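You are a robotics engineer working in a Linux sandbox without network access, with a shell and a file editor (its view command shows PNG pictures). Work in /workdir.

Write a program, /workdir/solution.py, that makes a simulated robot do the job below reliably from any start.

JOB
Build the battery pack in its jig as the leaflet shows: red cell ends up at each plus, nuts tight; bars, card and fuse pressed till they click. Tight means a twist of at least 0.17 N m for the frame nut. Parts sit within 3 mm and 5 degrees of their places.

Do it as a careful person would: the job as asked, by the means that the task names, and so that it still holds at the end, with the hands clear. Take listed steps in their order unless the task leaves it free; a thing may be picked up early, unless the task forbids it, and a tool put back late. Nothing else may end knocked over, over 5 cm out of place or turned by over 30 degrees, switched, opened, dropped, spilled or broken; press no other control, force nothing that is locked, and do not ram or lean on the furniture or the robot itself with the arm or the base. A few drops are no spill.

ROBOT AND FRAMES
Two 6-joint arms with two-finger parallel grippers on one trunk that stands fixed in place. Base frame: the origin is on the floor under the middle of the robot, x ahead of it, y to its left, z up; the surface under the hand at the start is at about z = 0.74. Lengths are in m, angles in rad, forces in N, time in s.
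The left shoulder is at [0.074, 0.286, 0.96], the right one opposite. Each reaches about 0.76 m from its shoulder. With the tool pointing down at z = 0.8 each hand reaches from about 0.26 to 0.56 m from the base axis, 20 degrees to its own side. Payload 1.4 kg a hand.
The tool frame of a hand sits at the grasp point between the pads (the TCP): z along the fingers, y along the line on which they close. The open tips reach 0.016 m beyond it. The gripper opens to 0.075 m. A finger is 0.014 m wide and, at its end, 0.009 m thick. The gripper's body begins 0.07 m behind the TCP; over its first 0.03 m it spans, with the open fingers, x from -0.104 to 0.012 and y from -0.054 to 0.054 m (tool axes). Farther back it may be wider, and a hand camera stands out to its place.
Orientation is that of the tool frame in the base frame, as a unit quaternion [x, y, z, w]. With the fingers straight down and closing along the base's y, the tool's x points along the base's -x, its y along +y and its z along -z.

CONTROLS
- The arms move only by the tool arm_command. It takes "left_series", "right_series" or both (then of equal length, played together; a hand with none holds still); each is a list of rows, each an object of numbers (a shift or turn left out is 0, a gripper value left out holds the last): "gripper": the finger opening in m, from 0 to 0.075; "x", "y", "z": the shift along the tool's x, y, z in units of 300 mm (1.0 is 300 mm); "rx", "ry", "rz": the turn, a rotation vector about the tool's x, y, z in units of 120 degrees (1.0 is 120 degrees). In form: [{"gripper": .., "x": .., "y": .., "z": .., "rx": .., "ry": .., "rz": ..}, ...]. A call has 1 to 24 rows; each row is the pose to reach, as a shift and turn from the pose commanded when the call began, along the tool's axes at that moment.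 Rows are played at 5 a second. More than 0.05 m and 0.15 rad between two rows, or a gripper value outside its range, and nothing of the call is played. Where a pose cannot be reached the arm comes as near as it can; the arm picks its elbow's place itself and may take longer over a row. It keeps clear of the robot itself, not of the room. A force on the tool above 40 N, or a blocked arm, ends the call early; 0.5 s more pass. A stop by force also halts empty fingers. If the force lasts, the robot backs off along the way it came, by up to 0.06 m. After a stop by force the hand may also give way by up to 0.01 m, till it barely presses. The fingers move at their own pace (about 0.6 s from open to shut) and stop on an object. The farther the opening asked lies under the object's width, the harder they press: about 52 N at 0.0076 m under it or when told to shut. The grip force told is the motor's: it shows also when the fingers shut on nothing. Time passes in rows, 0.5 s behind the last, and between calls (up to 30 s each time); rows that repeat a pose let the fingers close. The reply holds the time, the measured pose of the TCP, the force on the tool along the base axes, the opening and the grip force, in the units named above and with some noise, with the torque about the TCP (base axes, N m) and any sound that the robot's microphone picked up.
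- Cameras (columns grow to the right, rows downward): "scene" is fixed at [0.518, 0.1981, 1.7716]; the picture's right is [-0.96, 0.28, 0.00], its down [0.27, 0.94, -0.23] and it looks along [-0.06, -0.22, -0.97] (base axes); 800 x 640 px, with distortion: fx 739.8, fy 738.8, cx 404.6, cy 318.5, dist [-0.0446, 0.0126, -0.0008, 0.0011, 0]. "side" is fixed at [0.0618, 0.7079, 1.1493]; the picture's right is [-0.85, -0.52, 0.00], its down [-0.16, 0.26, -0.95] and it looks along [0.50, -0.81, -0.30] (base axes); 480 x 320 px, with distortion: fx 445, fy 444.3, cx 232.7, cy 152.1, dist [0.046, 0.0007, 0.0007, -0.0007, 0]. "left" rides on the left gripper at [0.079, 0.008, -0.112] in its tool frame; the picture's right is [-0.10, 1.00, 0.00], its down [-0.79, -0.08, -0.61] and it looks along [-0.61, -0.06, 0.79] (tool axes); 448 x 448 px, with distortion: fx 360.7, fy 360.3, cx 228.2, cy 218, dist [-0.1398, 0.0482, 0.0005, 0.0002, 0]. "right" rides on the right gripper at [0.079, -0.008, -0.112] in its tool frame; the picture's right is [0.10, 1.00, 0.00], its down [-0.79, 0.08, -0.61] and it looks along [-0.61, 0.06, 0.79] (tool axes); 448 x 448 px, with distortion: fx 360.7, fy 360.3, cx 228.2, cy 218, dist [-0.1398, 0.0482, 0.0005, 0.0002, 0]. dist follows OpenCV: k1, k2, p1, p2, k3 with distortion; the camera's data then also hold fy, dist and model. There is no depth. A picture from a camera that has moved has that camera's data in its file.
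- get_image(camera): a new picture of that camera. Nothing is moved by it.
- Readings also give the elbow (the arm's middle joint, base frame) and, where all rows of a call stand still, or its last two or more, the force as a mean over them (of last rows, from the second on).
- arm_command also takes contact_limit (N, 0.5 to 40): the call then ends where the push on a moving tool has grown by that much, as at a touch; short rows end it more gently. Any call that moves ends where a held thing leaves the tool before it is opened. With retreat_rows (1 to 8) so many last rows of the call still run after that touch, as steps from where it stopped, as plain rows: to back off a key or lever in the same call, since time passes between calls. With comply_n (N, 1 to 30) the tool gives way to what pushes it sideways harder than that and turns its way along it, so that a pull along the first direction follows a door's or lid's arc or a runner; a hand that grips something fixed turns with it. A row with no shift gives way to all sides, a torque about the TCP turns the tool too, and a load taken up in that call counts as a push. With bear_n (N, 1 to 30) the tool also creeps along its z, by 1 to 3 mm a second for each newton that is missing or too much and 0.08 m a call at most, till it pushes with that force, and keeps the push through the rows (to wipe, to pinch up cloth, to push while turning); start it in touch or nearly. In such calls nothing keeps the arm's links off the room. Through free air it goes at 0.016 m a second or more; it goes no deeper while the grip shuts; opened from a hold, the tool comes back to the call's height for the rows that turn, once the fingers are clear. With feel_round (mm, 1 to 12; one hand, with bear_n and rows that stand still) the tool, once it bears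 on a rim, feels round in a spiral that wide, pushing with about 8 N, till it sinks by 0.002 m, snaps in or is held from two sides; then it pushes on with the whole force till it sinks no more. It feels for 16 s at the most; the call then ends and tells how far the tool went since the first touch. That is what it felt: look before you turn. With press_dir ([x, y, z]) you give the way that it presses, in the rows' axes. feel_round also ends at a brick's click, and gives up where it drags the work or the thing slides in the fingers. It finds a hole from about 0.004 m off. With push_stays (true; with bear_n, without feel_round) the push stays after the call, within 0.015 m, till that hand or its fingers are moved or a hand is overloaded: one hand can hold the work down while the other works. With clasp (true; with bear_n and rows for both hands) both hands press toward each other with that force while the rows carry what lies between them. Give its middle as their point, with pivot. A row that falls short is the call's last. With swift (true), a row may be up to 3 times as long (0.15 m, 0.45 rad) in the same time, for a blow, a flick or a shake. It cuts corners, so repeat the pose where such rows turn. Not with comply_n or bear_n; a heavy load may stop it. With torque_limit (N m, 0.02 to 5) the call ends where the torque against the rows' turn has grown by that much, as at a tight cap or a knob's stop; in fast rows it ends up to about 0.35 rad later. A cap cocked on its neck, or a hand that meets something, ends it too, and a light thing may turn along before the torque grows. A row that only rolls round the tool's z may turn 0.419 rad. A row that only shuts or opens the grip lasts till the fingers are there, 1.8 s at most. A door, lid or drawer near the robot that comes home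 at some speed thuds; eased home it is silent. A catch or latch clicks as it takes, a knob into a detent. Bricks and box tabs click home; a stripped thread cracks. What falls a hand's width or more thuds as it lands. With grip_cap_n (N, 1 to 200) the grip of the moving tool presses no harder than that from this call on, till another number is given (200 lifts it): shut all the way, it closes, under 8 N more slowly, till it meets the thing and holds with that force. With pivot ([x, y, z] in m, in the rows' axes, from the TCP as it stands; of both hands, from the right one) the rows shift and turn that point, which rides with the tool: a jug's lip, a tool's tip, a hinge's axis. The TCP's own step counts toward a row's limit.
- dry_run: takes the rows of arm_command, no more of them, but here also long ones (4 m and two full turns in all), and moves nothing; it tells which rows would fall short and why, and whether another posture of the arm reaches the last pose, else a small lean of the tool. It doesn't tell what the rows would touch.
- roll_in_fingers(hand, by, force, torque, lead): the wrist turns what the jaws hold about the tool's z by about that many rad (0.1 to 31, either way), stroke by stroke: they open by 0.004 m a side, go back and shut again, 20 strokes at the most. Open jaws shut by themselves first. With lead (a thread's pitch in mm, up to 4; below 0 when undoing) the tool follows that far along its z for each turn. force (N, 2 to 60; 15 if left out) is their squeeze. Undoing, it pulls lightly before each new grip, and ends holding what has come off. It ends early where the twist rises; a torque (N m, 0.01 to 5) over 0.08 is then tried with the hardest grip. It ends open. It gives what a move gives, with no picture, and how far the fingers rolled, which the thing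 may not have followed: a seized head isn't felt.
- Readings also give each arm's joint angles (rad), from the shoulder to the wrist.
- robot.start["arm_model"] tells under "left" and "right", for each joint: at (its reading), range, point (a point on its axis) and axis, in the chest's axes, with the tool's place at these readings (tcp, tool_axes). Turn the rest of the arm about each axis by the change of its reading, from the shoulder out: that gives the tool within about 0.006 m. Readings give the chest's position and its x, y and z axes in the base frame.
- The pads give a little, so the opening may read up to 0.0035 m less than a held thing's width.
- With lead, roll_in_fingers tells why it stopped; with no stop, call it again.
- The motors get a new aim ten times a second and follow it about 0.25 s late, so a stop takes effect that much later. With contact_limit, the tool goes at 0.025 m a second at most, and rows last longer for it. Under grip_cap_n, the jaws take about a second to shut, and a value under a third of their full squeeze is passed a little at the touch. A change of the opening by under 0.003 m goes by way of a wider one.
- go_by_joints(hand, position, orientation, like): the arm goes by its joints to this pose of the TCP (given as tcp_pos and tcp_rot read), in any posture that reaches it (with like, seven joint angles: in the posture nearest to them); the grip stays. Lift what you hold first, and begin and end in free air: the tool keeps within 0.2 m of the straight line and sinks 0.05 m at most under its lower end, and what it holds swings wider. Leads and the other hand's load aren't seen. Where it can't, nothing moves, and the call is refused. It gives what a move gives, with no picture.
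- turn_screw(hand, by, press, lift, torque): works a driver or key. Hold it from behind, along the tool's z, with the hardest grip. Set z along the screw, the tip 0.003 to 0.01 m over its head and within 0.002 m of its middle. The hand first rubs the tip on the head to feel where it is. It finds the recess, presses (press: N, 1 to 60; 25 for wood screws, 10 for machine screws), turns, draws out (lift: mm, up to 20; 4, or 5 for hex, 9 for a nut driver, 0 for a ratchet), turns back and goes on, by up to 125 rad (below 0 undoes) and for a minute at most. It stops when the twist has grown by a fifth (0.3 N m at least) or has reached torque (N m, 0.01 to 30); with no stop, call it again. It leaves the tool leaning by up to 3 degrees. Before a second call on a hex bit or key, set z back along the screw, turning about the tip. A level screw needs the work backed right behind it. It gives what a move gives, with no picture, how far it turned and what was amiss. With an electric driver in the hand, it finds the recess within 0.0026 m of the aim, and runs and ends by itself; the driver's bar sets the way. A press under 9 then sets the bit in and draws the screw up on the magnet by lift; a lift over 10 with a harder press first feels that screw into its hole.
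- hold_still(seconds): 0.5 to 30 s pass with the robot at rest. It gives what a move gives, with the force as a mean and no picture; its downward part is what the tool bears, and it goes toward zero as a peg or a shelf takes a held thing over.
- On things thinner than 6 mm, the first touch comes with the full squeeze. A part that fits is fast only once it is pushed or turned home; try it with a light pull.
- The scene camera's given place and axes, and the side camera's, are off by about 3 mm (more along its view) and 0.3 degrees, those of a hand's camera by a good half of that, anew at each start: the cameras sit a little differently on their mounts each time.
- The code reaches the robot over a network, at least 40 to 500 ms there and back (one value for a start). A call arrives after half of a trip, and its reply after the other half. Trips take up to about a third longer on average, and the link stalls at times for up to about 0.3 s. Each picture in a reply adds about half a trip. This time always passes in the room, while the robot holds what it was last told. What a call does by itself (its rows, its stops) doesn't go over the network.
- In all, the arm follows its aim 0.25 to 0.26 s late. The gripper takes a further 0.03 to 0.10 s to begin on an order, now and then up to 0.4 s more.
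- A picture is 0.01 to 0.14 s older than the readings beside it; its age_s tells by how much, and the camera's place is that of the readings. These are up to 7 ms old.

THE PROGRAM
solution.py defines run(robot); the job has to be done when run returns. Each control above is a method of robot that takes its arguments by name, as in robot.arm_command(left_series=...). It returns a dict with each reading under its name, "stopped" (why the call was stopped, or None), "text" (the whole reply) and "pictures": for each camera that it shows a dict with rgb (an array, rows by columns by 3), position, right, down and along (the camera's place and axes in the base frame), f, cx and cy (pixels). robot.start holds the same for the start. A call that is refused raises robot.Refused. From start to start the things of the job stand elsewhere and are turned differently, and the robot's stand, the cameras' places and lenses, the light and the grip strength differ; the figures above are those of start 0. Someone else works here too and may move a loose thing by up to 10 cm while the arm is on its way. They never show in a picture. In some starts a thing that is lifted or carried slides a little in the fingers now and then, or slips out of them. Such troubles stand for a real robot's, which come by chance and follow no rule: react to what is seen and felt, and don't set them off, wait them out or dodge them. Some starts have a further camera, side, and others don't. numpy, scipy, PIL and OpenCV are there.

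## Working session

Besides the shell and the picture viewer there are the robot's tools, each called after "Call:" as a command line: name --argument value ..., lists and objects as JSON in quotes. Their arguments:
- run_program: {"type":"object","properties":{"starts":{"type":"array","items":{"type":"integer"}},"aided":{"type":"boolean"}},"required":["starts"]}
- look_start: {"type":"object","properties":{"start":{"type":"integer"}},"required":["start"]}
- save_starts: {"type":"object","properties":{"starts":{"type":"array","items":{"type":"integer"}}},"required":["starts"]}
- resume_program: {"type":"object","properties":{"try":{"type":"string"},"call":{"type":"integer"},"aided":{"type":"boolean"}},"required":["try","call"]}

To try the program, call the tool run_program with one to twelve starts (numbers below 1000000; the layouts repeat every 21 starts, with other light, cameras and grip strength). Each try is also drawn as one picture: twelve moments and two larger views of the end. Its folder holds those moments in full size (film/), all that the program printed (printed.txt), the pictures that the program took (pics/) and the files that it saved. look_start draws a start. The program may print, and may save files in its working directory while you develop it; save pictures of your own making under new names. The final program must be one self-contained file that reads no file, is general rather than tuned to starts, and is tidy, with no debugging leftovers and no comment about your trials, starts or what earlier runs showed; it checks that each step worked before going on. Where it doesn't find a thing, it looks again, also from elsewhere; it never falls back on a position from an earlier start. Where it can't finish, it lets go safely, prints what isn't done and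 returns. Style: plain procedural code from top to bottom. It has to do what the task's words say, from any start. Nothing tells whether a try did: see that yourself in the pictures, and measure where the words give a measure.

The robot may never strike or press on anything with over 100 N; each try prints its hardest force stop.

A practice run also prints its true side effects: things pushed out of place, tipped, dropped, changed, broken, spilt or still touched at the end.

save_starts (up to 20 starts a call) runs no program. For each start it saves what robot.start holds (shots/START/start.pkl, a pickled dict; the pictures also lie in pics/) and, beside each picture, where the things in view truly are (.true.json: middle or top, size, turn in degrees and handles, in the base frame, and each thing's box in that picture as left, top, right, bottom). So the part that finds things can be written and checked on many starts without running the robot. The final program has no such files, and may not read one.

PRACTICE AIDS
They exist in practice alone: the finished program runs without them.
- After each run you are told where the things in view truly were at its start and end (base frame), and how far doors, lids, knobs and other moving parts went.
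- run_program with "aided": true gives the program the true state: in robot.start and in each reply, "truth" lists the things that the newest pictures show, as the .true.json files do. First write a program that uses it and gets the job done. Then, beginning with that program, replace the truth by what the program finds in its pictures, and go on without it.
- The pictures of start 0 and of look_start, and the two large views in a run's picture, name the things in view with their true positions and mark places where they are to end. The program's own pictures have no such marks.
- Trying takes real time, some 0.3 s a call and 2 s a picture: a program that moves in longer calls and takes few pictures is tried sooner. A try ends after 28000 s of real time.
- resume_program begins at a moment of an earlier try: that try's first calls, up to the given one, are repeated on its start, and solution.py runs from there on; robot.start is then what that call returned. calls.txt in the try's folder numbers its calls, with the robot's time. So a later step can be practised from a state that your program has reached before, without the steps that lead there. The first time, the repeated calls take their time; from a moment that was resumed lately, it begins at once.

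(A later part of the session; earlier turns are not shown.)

Call:
run_program --starts '[106,107,109,112,113,114,117,120,122,124]'

```text
start 106: the program ran to its end; ended at 1386 s after 816 calls; force stops 0; side effects: none; picture: runs/024_start106/film.png
truly, at the start (base frame, m): 
truly, at the end (base frame, m): lower cell frame middle [0.37, 0.021, 0.796], turned -90.0 degrees; lithium cell middle [0.383, 0.077, 0.788], turned -10.0 degrees; lithium cell middle [0.383, -0.013, 0.788], turned -30.0 degrees; lithium cell middle [0.383, 0.032, 0.788], turned -33.0 degrees; lithium cell middle [0.382, -0.058, 0.788], turned -29.0 degrees; lithium cell middle [0.383, 0.099, 0.788], turned 170.0 degrees; lithium cell middle [0.383, 0.01, 0.788], turned -74.0 degrees; lithium cell middle [0.383, 0.054, 0.788], turned -14.0 degrees; lithium cell middle [0.382, -0.035, 0.788], turned -15.0 degrees; upper cell frame middle [0.383, 0.02, 0.819], turned -91.0 degrees; frame nut middle [0.382, -0.087, 0.834], turned 11.0 degrees; frame nut middle [0.384, 0.129, 0.834], turned -105.0 degrees; red link bar middle [0.309, 0.098, 0.748], turned 95.0 degrees; yellow link bar middle [0.383, 0.02, 0.83], turned -91.0 degrees; blue link bar middle [0.382, -0.047, 0.83], turned 89.0 degrees; protection card middle [0.5, -0.263, 0.763], turned -90.0 degrees
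Traceback (most recent call last):
  File "solution.py", line 2113, in run
    t=D.t; ok=fill_seat(seat); out.append(f"{seat.kind[:4]}{'' if ok else ' FAILED'} {D.t-t:.0f}"); print('SEAT',out[-1],f'real {time.time()-D.t0:.0f}')
              ~~~~~~~~~^^^^^^
  File "solution.py", line 1985, in fill_seat
    advance(seat)
    ~~~~~~~^^^^^^
  File "solution.py", line 1965, in advance
    survey()
    ~~~~~~^^
  File "solution.py", line 1637, in survey
    search_all(shot, things, None, [1.25, 1])
    ~~~~~~~~~~^^^^^^^^^^^^^^^^^^^^^^^^^^^^^^^
  File "solution.py", line 1606, in search_all
    search(shot, thing, RESTS[thing.kind][:ways], least)
    ~~~~~~^^^^^^^^^^^^^^^^^^^^^^^^^^^^^^^^^^^^^^^^^^^^^^
  File "solution.py", line 2097, in search
    _search(shot,thing,turns,least)
    ~~~~~~~^^^^^^^^^^^^^^^^^^^^^^^^
  File "solution.py", line 986, in search
    for parent, local, doubt, head_start in guesses(shot, thing, turns):
                                            ~~~~~~~^^^^^^^^^^^^^^^^^^^^
  File "solution.py", line 965, in guesses
    for place, level in likely_places(shot, thing, resting(thing.shape, turn), 6):
                        ~~~~~~~~~~~~~^^^^^^^^^^^^^^^^^^^^^^^^^^^^^^^^^^^^^^^^^^^^
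  File "solution.py", line 915, in likely_places
    main = np.bincount(colours).argmax()
ValueError: attempt to get argmax of an empty sequence
hold 54, plus 55, plus 47, plus 31, plus 31, minu 36, minu 48, minu 33, minu 31, fram 42, nut 482, nut 235, blue 35, yell 38 real 2454

start 107: the program ran to its end; ended at 1829 s after 896 calls; force stops 0; side effects: none; picture: runs/024_start107/film.png
truly, at the start (base frame, m): 
truly, at the end (base frame, m): lower cell frame middle [0.371, 0.07, 0.796], turned -90.0 degrees; lithium cell middle [0.384, 0.149, 0.788], turned 167.0 degrees; lithium cell middle [0.383, 0.059, 0.788], turned -76.0 degrees; lithium cell middle [0.384, 0.082, 0.788], turned -31.0 degrees; lithium cell middle [0.384, -0.008, 0.788], turned -150.0 degrees; lithium cell middle [0.384, 0.127, 0.788], turned 2.0 degrees; lithium cell middle [0.384, 0.037, 0.788], turned -84.0 degrees; lithium cell middle [0.384, 0.104, 0.788], turned -63.0 degrees; lithium cell middle [0.384, 0.014, 0.788], turned -14.0 degrees; upper cell frame middle [0.384, 0.07, 0.819], turned -90.0 degrees; frame nut middle [0.384, 0.178, 0.834], turned 88.0 degrees; frame nut middle [0.384, -0.038, 0.834], turned -13.0 degrees; red link bar middle [0.384, 0.138, 0.83], turned 90.0 degrees; yellow link bar middle [0.384, 0.07, 0.83], turned -90.0 degrees; blue link bar middle [0.384, 0.003, 0.83], turned 90.0 degrees; protection card middle [0.352, 0.035, 0.776], turned -90.0 degrees
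hold 88, plus 40, plus 41, plus 47, plus 50, minu 95, minu 66, minu 60, minu 94, fram 104, nut 283, nut 298, blue 42, yell 43, red  52, card 50, fuse 296 real 2988

start 109: the program ran to its end; ended at 2029 s after 1340 calls; force stops 1, the hardest at 40 N; side effects: none; picture: runs/024_start109/film.png
truly, at the start (base frame, m): 
truly, at the end (base frame, m): lower cell frame middle [0.371, -0.03, 0.796], turned -90.0 degrees; lithium cell middle [0.384, 0.026, 0.788], turned 9.0 degrees; lithium cell middle [0.384, -0.064, 0.788], turned 129.0 degrees; lithium cell middle [0.384, -0.018, 0.788], turned -14.0 degrees; lithium cell middle [0.384, -0.108, 0.788], turned -30.0 degrees; lithium cell middle [0.384, 0.048, 0.788], turned -15.0 degrees; lithium cell middle [0.384, -0.041, 0.788], turned -43.0 degrees; lithium cell middle [0.384, 0.004, 0.788], turned -14.0 degrees; lithium cell middle [0.384, -0.086, 0.788], turned -15.0 degrees; upper cell frame middle [0.384, -0.03, 0.819], turned -90.0 degrees; frame nut middle [0.384, 0.078, 0.834], turned -96.0 degrees; frame nut middle [0.384, -0.138, 0.834], turned -159.0 degrees; red link bar middle [0.384, 0.037, 0.83], turned 90.0 degrees; yellow link bar middle [0.384, -0.03, 0.83], turned 90.0 degrees; blue link bar middle [0.384, -0.097, 0.83], turned -90.0 degrees; protection card middle [0.352, -0.065, 0.776], turned -90.0 degrees
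hold 38, plus 40, plus 30, plus 34, plus 32, minu 34, minu 32, minu 36, minu 30, fram 79, nut 230, nut 266, blue 39, yell 37, red  70, card 773, fuse 154 real 3367

start 112: the program ran to its end; ended at 1651 s after 855 calls; force stops 1, the hardest at 40 N; side effects: none; picture: runs/024_start112/film.png
truly, at the start (base frame, m): 
truly, at the end (base frame, m): lower cell frame middle [0.37, -0.029, 0.796], turned -90.0 degrees; lithium cell middle [0.383, -0.041, 0.788], turned 101.0 degrees; lithium cell middle [0.383, -0.063, 0.788], turned -94.0 degrees; lithium cell middle [0.383, -0.018, 0.788], turned -14.0 degrees; lithium cell middle [0.382, -0.108, 0.788], turned -31.0 degrees; lithium cell middle [0.384, 0.049, 0.788], turned -76.0 degrees; lithium cell middle [0.384, 0.027, 0.788], turned -14.0 degrees; lithium cell middle [0.383, 0.004, 0.788], turned -15.0 degrees; lithium cell middle [0.382, -0.085, 0.788], turned -15.0 degrees; upper cell frame middle [0.383, -0.029, 0.819], turned -91.0 degrees; frame nut middle [0.383, -0.137, 0.834], turned 4.0 degrees; frame nut middle [0.384, 0.079, 0.834], turned 45.0 degrees; red link bar middle [0.384, 0.038, 0.83], turned -90.0 degrees; yellow link bar middle [0.704, -0.305, 0.748], turned -176.0 degrees; blue link bar middle [0.383, -0.096, 0.83], turned 89.0 degrees; protection card middle [0.351, -0.064, 0.776], turned -91.0 degrees
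hold 67, plus 53, plus 94, plus 43, plus 39, minu 43, minu 87, minu 41, minu 53, fram 51, nut 366, nut 279, blue 44, yell FAILED 0, red  110, card 50, fuse 154 real 2735

start 113: the program ran to its end; ended at 2157 s after 1271 calls; force stops 0; side effects: none; picture: runs/024_start113/film.png
truly, at the start (base frame, m): 
truly, at the end (base frame, m): lower cell frame middle [0.32, -0.131, 0.796], turned -90.0 degrees; lithium cell middle [0.333, -0.074, 0.788], turned -15.0 degrees; lithium cell middle [0.333, -0.164, 0.788], turned -29.0 degrees; lithium cell middle [0.333, -0.119, 0.788], turned -15.0 degrees; lithium cell middle [0.332, -0.209, 0.788], turned -15.0 degrees; lithium cell middle [0.333, -0.052, 0.788], turned -34.0 degrees; lithium cell middle [0.333, -0.142, 0.788], turned -45.0 degrees; lithium cell middle [0.333, -0.097, 0.788], turned 0.0 degrees; lithium cell middle [0.332, -0.187, 0.788], turned 0.0 degrees; upper cell frame middle [0.333, -0.13, 0.819], turned -90.0 degrees; frame nut middle [0.334, -0.023, 0.834], turned -153.0 degrees; frame nut middle [0.332, -0.239, 0.834], turned 64.0 degrees; red link bar middle [0.333, -0.063, 0.83], turned -90.0 degrees; yellow link bar middle [0.333, -0.13, 0.83], turned 90.0 degrees; blue link bar middle [0.332, -0.198, 0.83], turned 90.0 degrees; protection card middle [0.45, -0.413, 0.763], turned -90.0 degrees
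hold 74, plus 48, plus 43, plus 37, plus 60, minu 40, minu 40, minu 39, minu 44, fram 46, nut 310, nut 263, blue 44, yell 43, red  264, card FAILED 14, fuse FAILED 669 real 3264

start 114: the program ran to its end; ended at 1187 s after 664 calls; force stops 0; side effects: none; picture: runs/024_start114/film.png
truly, at the start (base frame, m): 
truly, at the end (base frame, m): lower cell frame middle [0.371, 0.071, 0.796], turned -90.0 degrees; lithium cell middle [0.384, 0.127, 0.788], turned -67.0 degrees; lithium cell middle [0.384, 0.037, 0.788], turned 128.0 degrees; lithium cell middle [0.384, 0.082, 0.788], turned -30.0 degrees; lithium cell middle [0.384, -0.008, 0.788], turned -150.0 degrees; lithium cell middle [0.384, 0.149, 0.788], turned -74.0 degrees; lithium cell middle [0.384, 0.059, 0.788], turned -60.0 degrees; lithium cell middle [0.384, 0.104, 0.788], turned -30.0 degrees; lithium cell middle [0.384, 0.015, 0.788], turned -14.0 degrees; upper cell frame middle [0.384, 0.071, 0.819], turned -90.0 degrees; frame nut middle [0.384, 0.179, 0.834], turned 122.0 degrees; frame nut middle [0.384, -0.037, 0.834], turned 62.0 degrees; red link bar middle [0.384, 0.138, 0.83], turned 90.0 degrees; yellow link bar middle [0.384, 0.071, 0.83], turned 90.0 degrees; blue link bar middle [0.384, 0.003, 0.83], turned 90.0 degrees; protection card middle [0.352, 0.036, 0.776], turned -90.0 degrees
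hold 78, plus 33, plus 28, plus 35, plus 31, minu 34, minu 29, minu 32, minu 41, fram 33, nut 211, nut 237, blue 40, yell 51, red  38, card 89, fuse 72 real 2116

start 117: the program ran to its end; ended at 1611 s after 1078 calls; force stops 0; side effects: none; picture: runs/024_start117/film.png
truly, at the start (base frame, m): 
truly, at the end (base frame, m): lower cell frame middle [0.421, -0.129, 0.796], turned -90.0 degrees; lithium cell middle [0.434, -0.073, 0.788], turned -14.0 degrees; lithium cell middle [0.434, -0.14, 0.788], turned -78.0 degrees; lithium cell middle [0.433, -0.118, 0.788], turned 1.0 degrees; lithium cell middle [0.433, -0.207, 0.788], turned -14.0 degrees; lithium cell middle [0.434, -0.05, 0.788], turned 11.0 degrees; lithium cell middle [0.433, -0.162, 0.788], turned 30.0 degrees; lithium cell middle [0.434, -0.095, 0.788], turned 0.0 degrees; lithium cell middle [0.433, -0.185, 0.788], turned 1.0 degrees; upper cell frame middle [0.433, -0.129, 0.819], turned -90.0 degrees; frame nut middle [0.434, -0.021, 0.834], turned -87.0 degrees; frame nut middle [0.433, -0.237, 0.834], turned 124.0 degrees; red link bar middle [0.434, -0.062, 0.83], turned 90.0 degrees; yellow link bar middle [0.433, -0.129, 0.83], turned -90.0 degrees; blue link bar middle [0.433, -0.196, 0.83], turned 90.0 degrees; protection card middle [0.402, -0.164, 0.776], turned -90.0 degrees
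hold 62, plus 54, plus 141, plus 28, plus 84, minu 96, minu 66, minu 45, minu 32, fram 40, nut 349, nut 225, blue 31, yell 32, red  61, card 41, fuse 151 real 2902

start 120: the program ran to its end; ended at 1270 s after 748 calls; force stops 0; side effects: none; picture: runs/024_start120/film.png
truly, at the start (base frame, m): 
truly, at the end (base frame, m): lower cell frame middle [0.42, 0.021, 0.796], turned -90.0 degrees; lithium cell middle [0.434, 0.099, 0.788], turned 106.0 degrees; lithium cell middle [0.433, -0.014, 0.788], turned -31.0 degrees; lithium cell middle [0.434, 0.032, 0.788], turned -32.0 degrees; lithium cell middle [0.433, -0.058, 0.788], turned -31.0 degrees; lithium cell middle [0.434, 0.076, 0.788], turned -152.0 degrees; lithium cell middle [0.433, 0.01, 0.788], turned -75.0 degrees; lithium cell middle [0.434, 0.054, 0.788], turned -31.0 degrees; lithium cell middle [0.433, -0.035, 0.788], turned -15.0 degrees; upper cell frame middle [0.434, 0.02, 0.819], turned -90.0 degrees; frame nut middle [0.434, 0.128, 0.834], turned 123.0 degrees; frame nut middle [0.433, -0.088, 0.834], turned 109.0 degrees; red link bar middle [0.434, 0.088, 0.83], turned 90.0 degrees; yellow link bar middle [0.434, 0.02, 0.83], turned 90.0 degrees; blue link bar middle [0.433, -0.047, 0.83], turned 90.0 degrees; protection card middle [0.401, -0.014, 0.776], turned -91.0 degrees
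hold 43, plus 34, plus 55, plus 30, plus 32, minu 104, minu 46, minu 47, minu 32, fram 62, nut 223, nut 267, blue 30, yell 45, red  41, card 36, fuse 70 real 2311

start 122: the program ran to its end; ended at 1167 s after 638 calls; force stops 0; side effects: none; picture: runs/024_start122/film.png
truly, at the start (base frame, m): 
truly, at the end (base frame, m): lower cell frame middle [0.37, 0.021, 0.796], turned -90.0 degrees; lithium cell middle [0.383, 0.009, 0.788], turned -167.0 degrees; lithium cell middle [0.382, -0.013, 0.788], turned 79.0 degrees; lithium cell middle [0.383, 0.032, 0.788], turned -31.0 degrees; lithium cell middle [0.382, -0.058, 0.788], turned -31.0 degrees; lithium cell middle [0.383, 0.099, 0.788], turned 38.0 degrees; lithium cell middle [0.383, 0.077, 0.788], turned -141.0 degrees; lithium cell middle [0.383, 0.055, 0.788], turned -30.0 degrees; lithium cell middle [0.382, -0.035, 0.788], turned -15.0 degrees; upper cell frame middle [0.383, 0.02, 0.819], turned -91.0 degrees; frame nut middle [0.382, -0.087, 0.834], turned 151.0 degrees; frame nut middle [0.384, 0.129, 0.834], turned 46.0 degrees; red link bar middle [0.366, 0.22, 0.748], turned 83.0 degrees; yellow link bar middle [0.59, -0.251, 0.748], turned -78.0 degrees; blue link bar middle [0.382, -0.047, 0.83], turned -91.0 degrees; protection card middle [0.5, -0.263, 0.763], turned -90.0 degrees
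Traceback (most recent call last):
  File "solution.py", line 2113, in run
    t=D.t; ok=fill_seat(seat); out.append(f"{seat.kind[:4]}{'' if ok else ' FAILED'} {D.t-t:.0f}"); print('SEAT',out[-1],f'real {time.time()-D.t0:.0f}')
              ~~~~~~~~~^^^^^^
  File "solution.py", line 1985, in fill_seat
    advance(seat)
    ~~~~~~~^^^^^^
  File "solution.py", line 1973, in advance
    drag(things[0])
    ~~~~^^^^^^^^^^^
  File "solution.py", line 1936, in drag
    search_all(shot, [thing], None, [1.05])
    ~~~~~~~~~~^^^^^^^^^^^^^^^^^^^^^^^^^^^^^
  File "solution.py", line 1606, in search_all
    search(shot, thing, RESTS[thing.kind][:ways], least)
    ~~~~~~^^^^^^^^^^^^^^^^^^^^^^^^^^^^^^^^^^^^^^^^^^^^^^
  File "solution.py", line 2097, in search
    _search(shot,thing,turns,least)
    ~~~~~~~^^^^^^^^^^^^^^^^^^^^^^^^
  File "solution.py", line 986, in search
    for parent, local, doubt, head_start in guesses(shot, thing, turns):
                                            ~~~~~~~^^^^^^^^^^^^^^^^^^^^
  File "solution.py", line 965, in guesses
    for place, level in likely_places(shot, thing, resting(thing.shape, turn), 6):
                        ~~~~~~~~~~~~~^^^^^^^^^^^^^^^^^^^^^^^^^^^^^^^^^^^^^^^^^^^^
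  File "solution.py", line 915, in likely_places
    main = np.bincount(colours).argmax()
ValueError: attempt to get argmax of an empty sequence
hold 58, plus 40, plus 36, plus 41, plus 35, minu 83, minu 70, minu 33, minu 63, fram 44, nut 247, nut 273, blue 43 real 1990

start 124: the program ran to its end; ended at 1225 s after 712 calls; force stops 0; side effects: none; picture: runs/024_start124/film.png
truly, at the start (base frame, m): 
truly, at the end (base frame, m): lower cell frame middle [0.371, -0.081, 0.796], turned -90.0 degrees; lithium cell middle [0.384, -0.025, 0.788], turned 26.0 degrees; lithium cell middle [0.384, -0.115, 0.788], turned 120.0 degrees; lithium cell middle [0.384, -0.07, 0.788], turned -14.0 degrees; lithium cell middle [0.384, -0.16, 0.788], turned -15.0 degrees; lithium cell middle [0.384, -0.002, 0.788], turned 22.0 degrees; lithium cell middle [0.384, -0.092, 0.788], turned -11.0 degrees; lithium cell middle [0.384, -0.047, 0.788], turned -14.0 degrees; lithium cell middle [0.384, -0.137, 0.788], turned 9.0 degrees; upper cell frame middle [0.384, -0.081, 0.819], turned -90.0 degrees; frame nut middle [0.384, 0.027, 0.834], turned -154.0 degrees; frame nut middle [0.384, -0.189, 0.834], turned -96.0 degrees; red link bar middle [0.384, -0.014, 0.83], turned -90.0 degrees; yellow link bar middle [0.384, -0.081, 0.83], turned -90.0 degrees; blue link bar middle [0.384, -0.148, 0.83], turned -90.0 degrees; protection card middle [0.352, -0.116, 0.776], turned -90.0 degrees
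hold 42, plus 40, plus 31, plus 34, plus 45, minu 33, minu 33, minu 37, minu 32, fram 42, nut 237, nut 232, blue 40, yell 34, red  32, card 77, fuse 130 real 2106
```

```bash
cd /workdir; ls; wc -l src/*.py; cat lg.sh ev.sh; ls runs | tail -20; df -h . | tail -1
```

```text
ba0.py
ba1.py
ba2.py
bb0.py
bb1.py
bb2.py
build.py
c1.py
collect.py
cp.py
crop.py
crop2.py
cs.py
cs2.py
cs3.py
d1.py
d2.py
d3.py
d4.py
d5.py
d6.py
d7.py
d8.py
d9.py
dd.py
dev
e1.py
e2.py
e3.py
e4.py
e5.py
e6.py
e7.py
ed.py
ev.sh
ex.py
fit.py
g1.py
g2.py
k1.py
k2.py
k3.py
k4.py
kin.py
lg.sh
lib.py
mod.py
p1.py
p2.py
p3.py
p4.py
p5.py
p6.py
p7.py
pics
q.py
q2.py
rk.py
runs
s1.py
s2.py
sh.py
shots
solution.py
src
src_014
src_015
src_016
src_019
src_021
src_022
src_024
st.py
start0
t1.py
t2.py
t3.py
t4.py
t5.py
t6.py
t7.py
t8.py
u.py
v
   79 src/a_geom.py
  155 src/b_parts.py
  190 src/c_filter.py
   13 src/col.py
  278 src/d_vision.py
  282 src/e_find.py
  332 src/f_plan.py
  176 src/g_move.py
   27 src/h_seats.py
  143 src/i_look.py
  316 src/j_skills.py
 1991 total
#!/bin/bash
# lg.sh run [from] [to]
f=/workdir/runs/$1/log.txt; [ -f $f ] || f=/workdir/runs/$1/printed.txt
sed -e "s/; the commanded pose now lies on the row's line, as far along as the tool got//g; s/the force on the tool changed by as much as was asked/TOUCH/g; s/'grip_cap_n'/cap/; s/'torque_limit'/tl/; s/ {'contact_limit': 5}//; s/; the commanded pose is now the measured one//g; s/, 'press_dir': \[[^]]*\]//; s/stopped in row [0-9]* ([a-z]* hand): //g; s/stops so far: [0-9]*, the hardest at [0-9]* N//; s/np.float64//g; s/ (the readings are from after the stop)//g; s/it sank and bears again, or is held from two sides/SANK/g; s/the [a-z]* tool went since the first touch://; s/the force on the tool passed its limit at/FORCE/g; s/ arm_ / /;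 s/-0\.0\b/0/g; s/ 0\.0\b/ 0/g" $f | awk -v a=${2:-0} -v b=${3:-99999} '{ if ($1 ~ /^[0-9]+$/) n=$1+0; if (n>=a && n<=b) print }' | cut -c1-${W:-260}
#!/bin/bash
# key events
/workdir/lg.sh $1 $2 $3 | grep -v "^  [0-9]* \(look\|dry\)\|^   search\|CHECKP\|^PROBE" | awk '!/^  [0-9]+ t/ || /bear_n|heard|FORCE|roll|blocked|reach/' | sed "s/ n[0-9]* d\[[^]]*\]//; s/{'contact_limit': 5}//; s/^ *//" | cut -c1-${W:-150} | uniq
021_start56
022_start63
022_start66
022_start67
022_start70
022_start71
022_start80
023_start67
023_start85
023_start86
024_start106
024_start107
024_start109
024_start112
024_start113
024_start114
024_start117
024_start120
024_start122
024_start124
/dev/vda        252G   21G   61G  25% /
```

```bash
cd /workdir; cat src/a_geom.py src/col.py src/b_parts.py
```

```text
"""Builds the battery pack in its jig, step by step as the leaflet shows.

Every part has a small edge-and-colour model. One Kalman filter holds the poses of the parts
together with the errors of the arms and cameras, and each picture updates it. A planner picks
the hand and the grasp for each part, by way of the table where one grasp will not do.
Lengths are in mm and angles in rad, unless a name says otherwise.
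"""
from functools import cache
from types import SimpleNamespace as Record

import cv2
import numpy as np
from scipy.spatial.transform import Rotation

cv2.setNumThreads(1)
DEG = np.pi / 180
world = Record()


class Trouble(Exception):
    """A step did not work out."""


# ---------------------------------------------------------------- poses

def pose(at=(0, 0, 0), turn=(0, 0, 0)):
    matrix = np.eye(4)
    matrix[:3, :3] = cv2.Rodrigues(np.array(turn, float))[0]
    matrix[:3, 3] = at
    return matrix


def pose_of_axes(axes, at):
    u, _, vt = np.linalg.svd(np.transpose(axes))
    matrix = pose(at)
    matrix[:3, :3] = u @ vt
    return matrix


def moved(matrix, step):
    return matrix @ pose(step[:3], step[3:])


def offset(a, b):
    """The shift and turn that lead from pose a to pose b, in a's axes."""
    step = np.linalg.inv(a) @ b
    return np.r_[step[:3, 3], Rotation.from_matrix(step[:3, :3]).as_rotvec()]


def apply(matrix, points):
    return np.asarray(points) @ matrix[:3, :3].T + matrix[:3, 3]


def adjoint(matrix):
    """Turns a small motion given in this frame into one given in the outer frame."""
    turn = matrix[:3, :3]
    return np.block([[turn, np.cross(matrix[:3, 3], turn.T).T], [np.zeros((3, 3)), turn]])


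def raised(matrix, height):
    return pose((0, 0, height)) @ matrix


def pointing_down(at, yaw=0.0, pitch=0.0):
    return pose(at, (0, 0, yaw)) @ pose(turn=(0, np.pi - pitch, 0))


def length(vectors):
    return np.linalg.norm(vectors, axis=-1)


def lattice(*axes):
    return np.stack(np.meshgrid(*axes, indexing="ij"), -1).reshape(-1, len(axes))


def evenly(low, high, step):
    count = max(1, round((high - low) / step))
    return low + (np.arange(count) + 0.5) * (high - low) / count


# For each colour: the line of tints that it takes on in shade, sheen and reflections, the
# width of that line, and how well it fits a spot that the light has washed out.
COLOURS = {"wood": ([(0.12, 0.2), (0.4, 0.52)], 0.08, 0.3),
           "grey": ([(0, -0.03), (0, -0.15)], 0.07, 0.3),
           "green": ([(-1.05, -0.03), (-0.37, 0.07), (-0.05, 0.3)], 0.11, 0),
           "red": ([(0.37, 0.17), (1.35, 0.62)], 0.13, 0),
           "yellow": ([(0.08, 0.4), (0.35, 0.95)], 0.11, 0.5),
           "blue": ([(-0.15, -0.4), (-0.36, -1)], 0.14, 0),
           "orange": ([(0.14, 0.18), (0.75, 0.85)], 0.1, 0.6),
           "brass": ([(0.12, 0.45), (0.32, 0.68)], 0.1, 0.5),
           "silver": ([(-0.06, 0.02), (0.02, -0.1), (0.07, -0.27), (0.08, 0.08)], 0.07, 1)}
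TABLE_RGB = np.float32([108, 125, 118])

# ---------------------------------------------------------------- the parts
# A part is made of boxes and upright rods; x is its depth, y its length, z = 0 its underside.
# Very thin ones are prints and hole rims.

def box(x, y, z, colour=None):
    low, high = np.array([np.sort(s) if np.ndim(s) else (-s, s) for s in (x, y, z)], float).T
    return Record(low=low, high=high, colour=colour, round=False)


def rod(x, y, radius, z, colour=None):
    solid = box((x - radius, x + radius), (y - radius, y + radius), z, colour)
    solid.round = True
    return solid


def skin(level):
    return level - 0.1, level + 0.1


def screws(x, y, level):
    return [rod(a * x, b * y, 2.6, skin(level + 0.6)) for a in BOTH for b in BOTH]


def bar(pegs, colour):
    half = 11.2 * pegs - 2.55
    return [box(7.9, half, (5.85, 16.4), colour), box(7.9, half, (3.85, 5.85)),
            *[rod(0, y, 3.3, (0, 3.85)) for y in evenly(-11.2 * pegs, 11.2 * pegs, 22.4)]]


def cell(band, *top):
    return [rod(0, 0, 9, (0, 64.8), "green"), rod(0, 0, 9.05, band, "red"), *top]


BOTH = (-1, 1)
ROW = 13
POCKETS = [78.4 - 22.4 * i for i in range(8)]
POSTS = (108, -108)
RACK_HOLES = [(a * 27.8, y) for a in BOTH for y in (-75, -25, 25, 75)]
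STRIPES = (((47, 88), "red"), (43, "yellow"), ((-88, -47), "blue"))
SOLIDS = {
    "jig": [box(44.7, 144.6, (0, 11), "wood"), *screws(39.5, 139.3, 11)]
    + [box(37.8, (b * 123.7, b * 131.5), (11, 18), "wood") for b in BOTH]
    + [box((a * 29.4, a * 37.8), (b * 85.5, b * 123.7), (11, 18), "wood") for a in BOTH for b in BOTH],
    "cell rack": [box(50, 100.1, (0, 21.7), "wood"), *screws(44, 94, 21.7)]
    + [rod(x, y, 10.3, skin(21.7)) for x, y in RACK_HOLES],
    "card rack": [box(50, 40, (0, 16.9), "wood"), *screws(44, 34, 16.9), box((-26.9, -23.1), 31.8, skin(16.9))]
    + [box((27.5, 31.1), (b * 3.3, b * 12.8), skin(16.9)) for b in BOTH],
    "holder": [box(28.1, 122, (0, 17.7), "grey"), box((-21, -17.3), (-65.6, -4.3), skin(17.7))]
    + [box((-20.8, -17.6), (y - 4, y + 4), skin(17.7)) for y in (42.1, 58.1)]
    + [rod(ROW, y, 9.5, skin(17.7)) for y in POCKETS]
    + [rod(ROW, y, 6.45, (17.7, 61), "grey") for y in POSTS]
    + [rod(ROW, y, 2.9, (61, 88)) for y in POSTS],
    "frame": [box(15.15, 121.9, (0, 12.3), "grey")]
    + [rod(0, y, 4.8, skin(12.3)) for y in POCKETS] + [rod(0, y, 3.8, skin(12.3)) for y in POSTS]
    + [box((a * 10.85, a * 15.25), y, skin(12.3), colour) for a in BOTH for y, colour in STRIPES]
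    + [box(skin(a * 15.15), y, (0, 12.3), colour) for a in BOTH for y, colour in STRIPES],
    "plus cell": cell((58.1, 63.1), rod(0, 0, 8, skin(64.8), "red"), rod(0, 0, 3.5, skin(64.9))),
    "minus cell": cell((1.7, 6.7), rod(0, 0, 7.55, skin(64.8), "silver")),
    "nut": [rod(0, 0, 11.75, (5.9, 15.7), "brass"), rod(0, 0, 6.8, (0, 5.9)), rod(0, 0, 3.8, skin(15.7))],
    "blue bar": bar(2, "blue"),
    "yellow bar": bar(4, "yellow"),
    "red bar": bar(2, "red"),
    "card": [box(0.8, 30.15, (0, 38.3), "green"), box((0.8, 3.35), 27.8, (16.5, 37.4)),
             box(skin(-0.8), 26.4, (0, 9.1))]
    + [box((-3, -0.8), (y - 3.95, y + 3.95), (19.3, 29)) for y in (-20.2, -8.1, 8.1, 20.2)],
    "fuse": [box(3.85, 14.5, (11, 30.6), "orange")]
    + [box(0.45, (b * 4.7, b * 11.5), (0, 11), "silver") for b in BOTH],
}


def is_round(kind):
    return kind.endswith(("cell", "nut"))


def is_print(solid):
    return min(solid.high - solid.low) < 0.5


def outline_of(solid):
    """The corners of a solid's cross-section."""
    middle, half = (solid.high + solid.low)[:2] / 2, (solid.high - solid.low)[:2] / 2
    if not solid.round:
        return middle + half * np.array([(-1, -1), (1, -1), (1, 1), (-1, 1)])
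    angles = np.arange(24) * np.pi / 12
    return middle + 1.005 * half * np.c_[np.cos(angles), np.sin(angles)]


def is_inside(solid, points, margin):
    away = np.abs(points - (solid.high + solid.low) / 2) / ((solid.high - solid.low) / 2 + margin)
    return (away.max(1) < 1) & ((length(away[:, :2]) < 1) | (not solid.round))


def edges_of(solid, step):
    """Rows of point, direction times length, the two face normals, and 1 if it is only a contour."""
    rows, up = [], np.array([0, 0, 1.0])
    size = solid.high - solid.low
    ring = np.c_[outline_of(solid), np.zeros(24 if solid.round else 4)]
    sides = np.roll(ring, -1, 0) - ring
    normals = np.cross(sides, up) / length(sides)[:, None]

    def line(start, along, face, other, contour=0):
        parts = evenly(0, 1, step / length(along))
        rows.extend(np.r_[start + part * along, along / len(parts), face, other, contour] for part in parts)

    for i, (corner, side) in enumerate(zip(ring, sides)):
        if length(side) > 1 or solid.round:
            line(corner + solid.high[2] * up, side, up, normals[i])
            if size[2] > 1:
                line(corner + solid.low[2] * up, side, -up, normals[i])
        if size[2] > 1:
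            line(corner + solid.low[2] * up, size[2] * up, normals[i - 1], normals[i], solid.round)
    return np.array(rows)


def faces_of(solid, step):
    """Rows of point and normal, spread over the surface."""
    rows = []
    for axis in (2,) if solid.round else (0, 1, 2):
        for sign, level in ((-1, solid.low[axis]), (1, solid.high[axis])):
            spans = [[level] if k == axis else evenly(solid.low[k], solid.high[k], step) for k in range(3)]
            rows += [np.r_[point, sign * np.eye(3)[axis]] for point in lattice(*spans)]
    if solid.round and not is_print(solid):
        ring = outline_of(solid)[::2]
        normals = (ring - ring.mean(0)) / length(ring - ring.mean(0))[:, None]
        rows += [np.r_[point, z, normal, 0] for point, normal in zip(0.99 * ring + 0.01 * ring.mean(0), normals)
                 for z in evenly(solid.low[2], solid.high[2], step)]
    rows = np.array(rows)
    return rows[is_inside(solid, rows[:, :3], 0.01)]


@cache
def shape_of(kind):
    solids = SOLIDS[kind]
    corners = [np.array([(*xy, z) for xy in outline_of(s) for z in (s.low[2], s.high[2])]) for s in solids]
    low, high = np.vstack(corners).min(0), np.vstack(corners).max(0)
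    step = 2 if length(high - low) < 100 else 3.5
    edges, probes, colours = [], [], []
    for solid in solids:
        lines, faces = edges_of(solid, step), faces_of(solid, step)
        for other in solids:
            if other is not solid:
                margin = 1.5 * (is_print(other) and not is_print(solid))
                faces = faces[~is_inside(other, faces[:, :3] + 0.05 * faces[:, 3:], margin)]
                covered = is_inside(other, lines[:, :3] + 0.3 * (lines[:, 6:9] - lines[:, 9:12]), 0) & (lines[:, 12] == 0)
                lines[covered, 6:9] = lines[covered, 9:12]
        edges.append(lines)
        if solid.colour:
            probes.append(faces)
            colours += [list(COLOURS).index(solid.colour)] * len(faces)
    return Record(edges=np.vstack(edges), probes=np.vstack(probes), colours=np.array(colours),
                  solids=[s for s in solids if not is_print(s)],
                  corners=[c for c, s in zip(corners, solids) if not is_print(s)],
                  middle=(low + high) / 2, radius=length(high - low) / 2)
```

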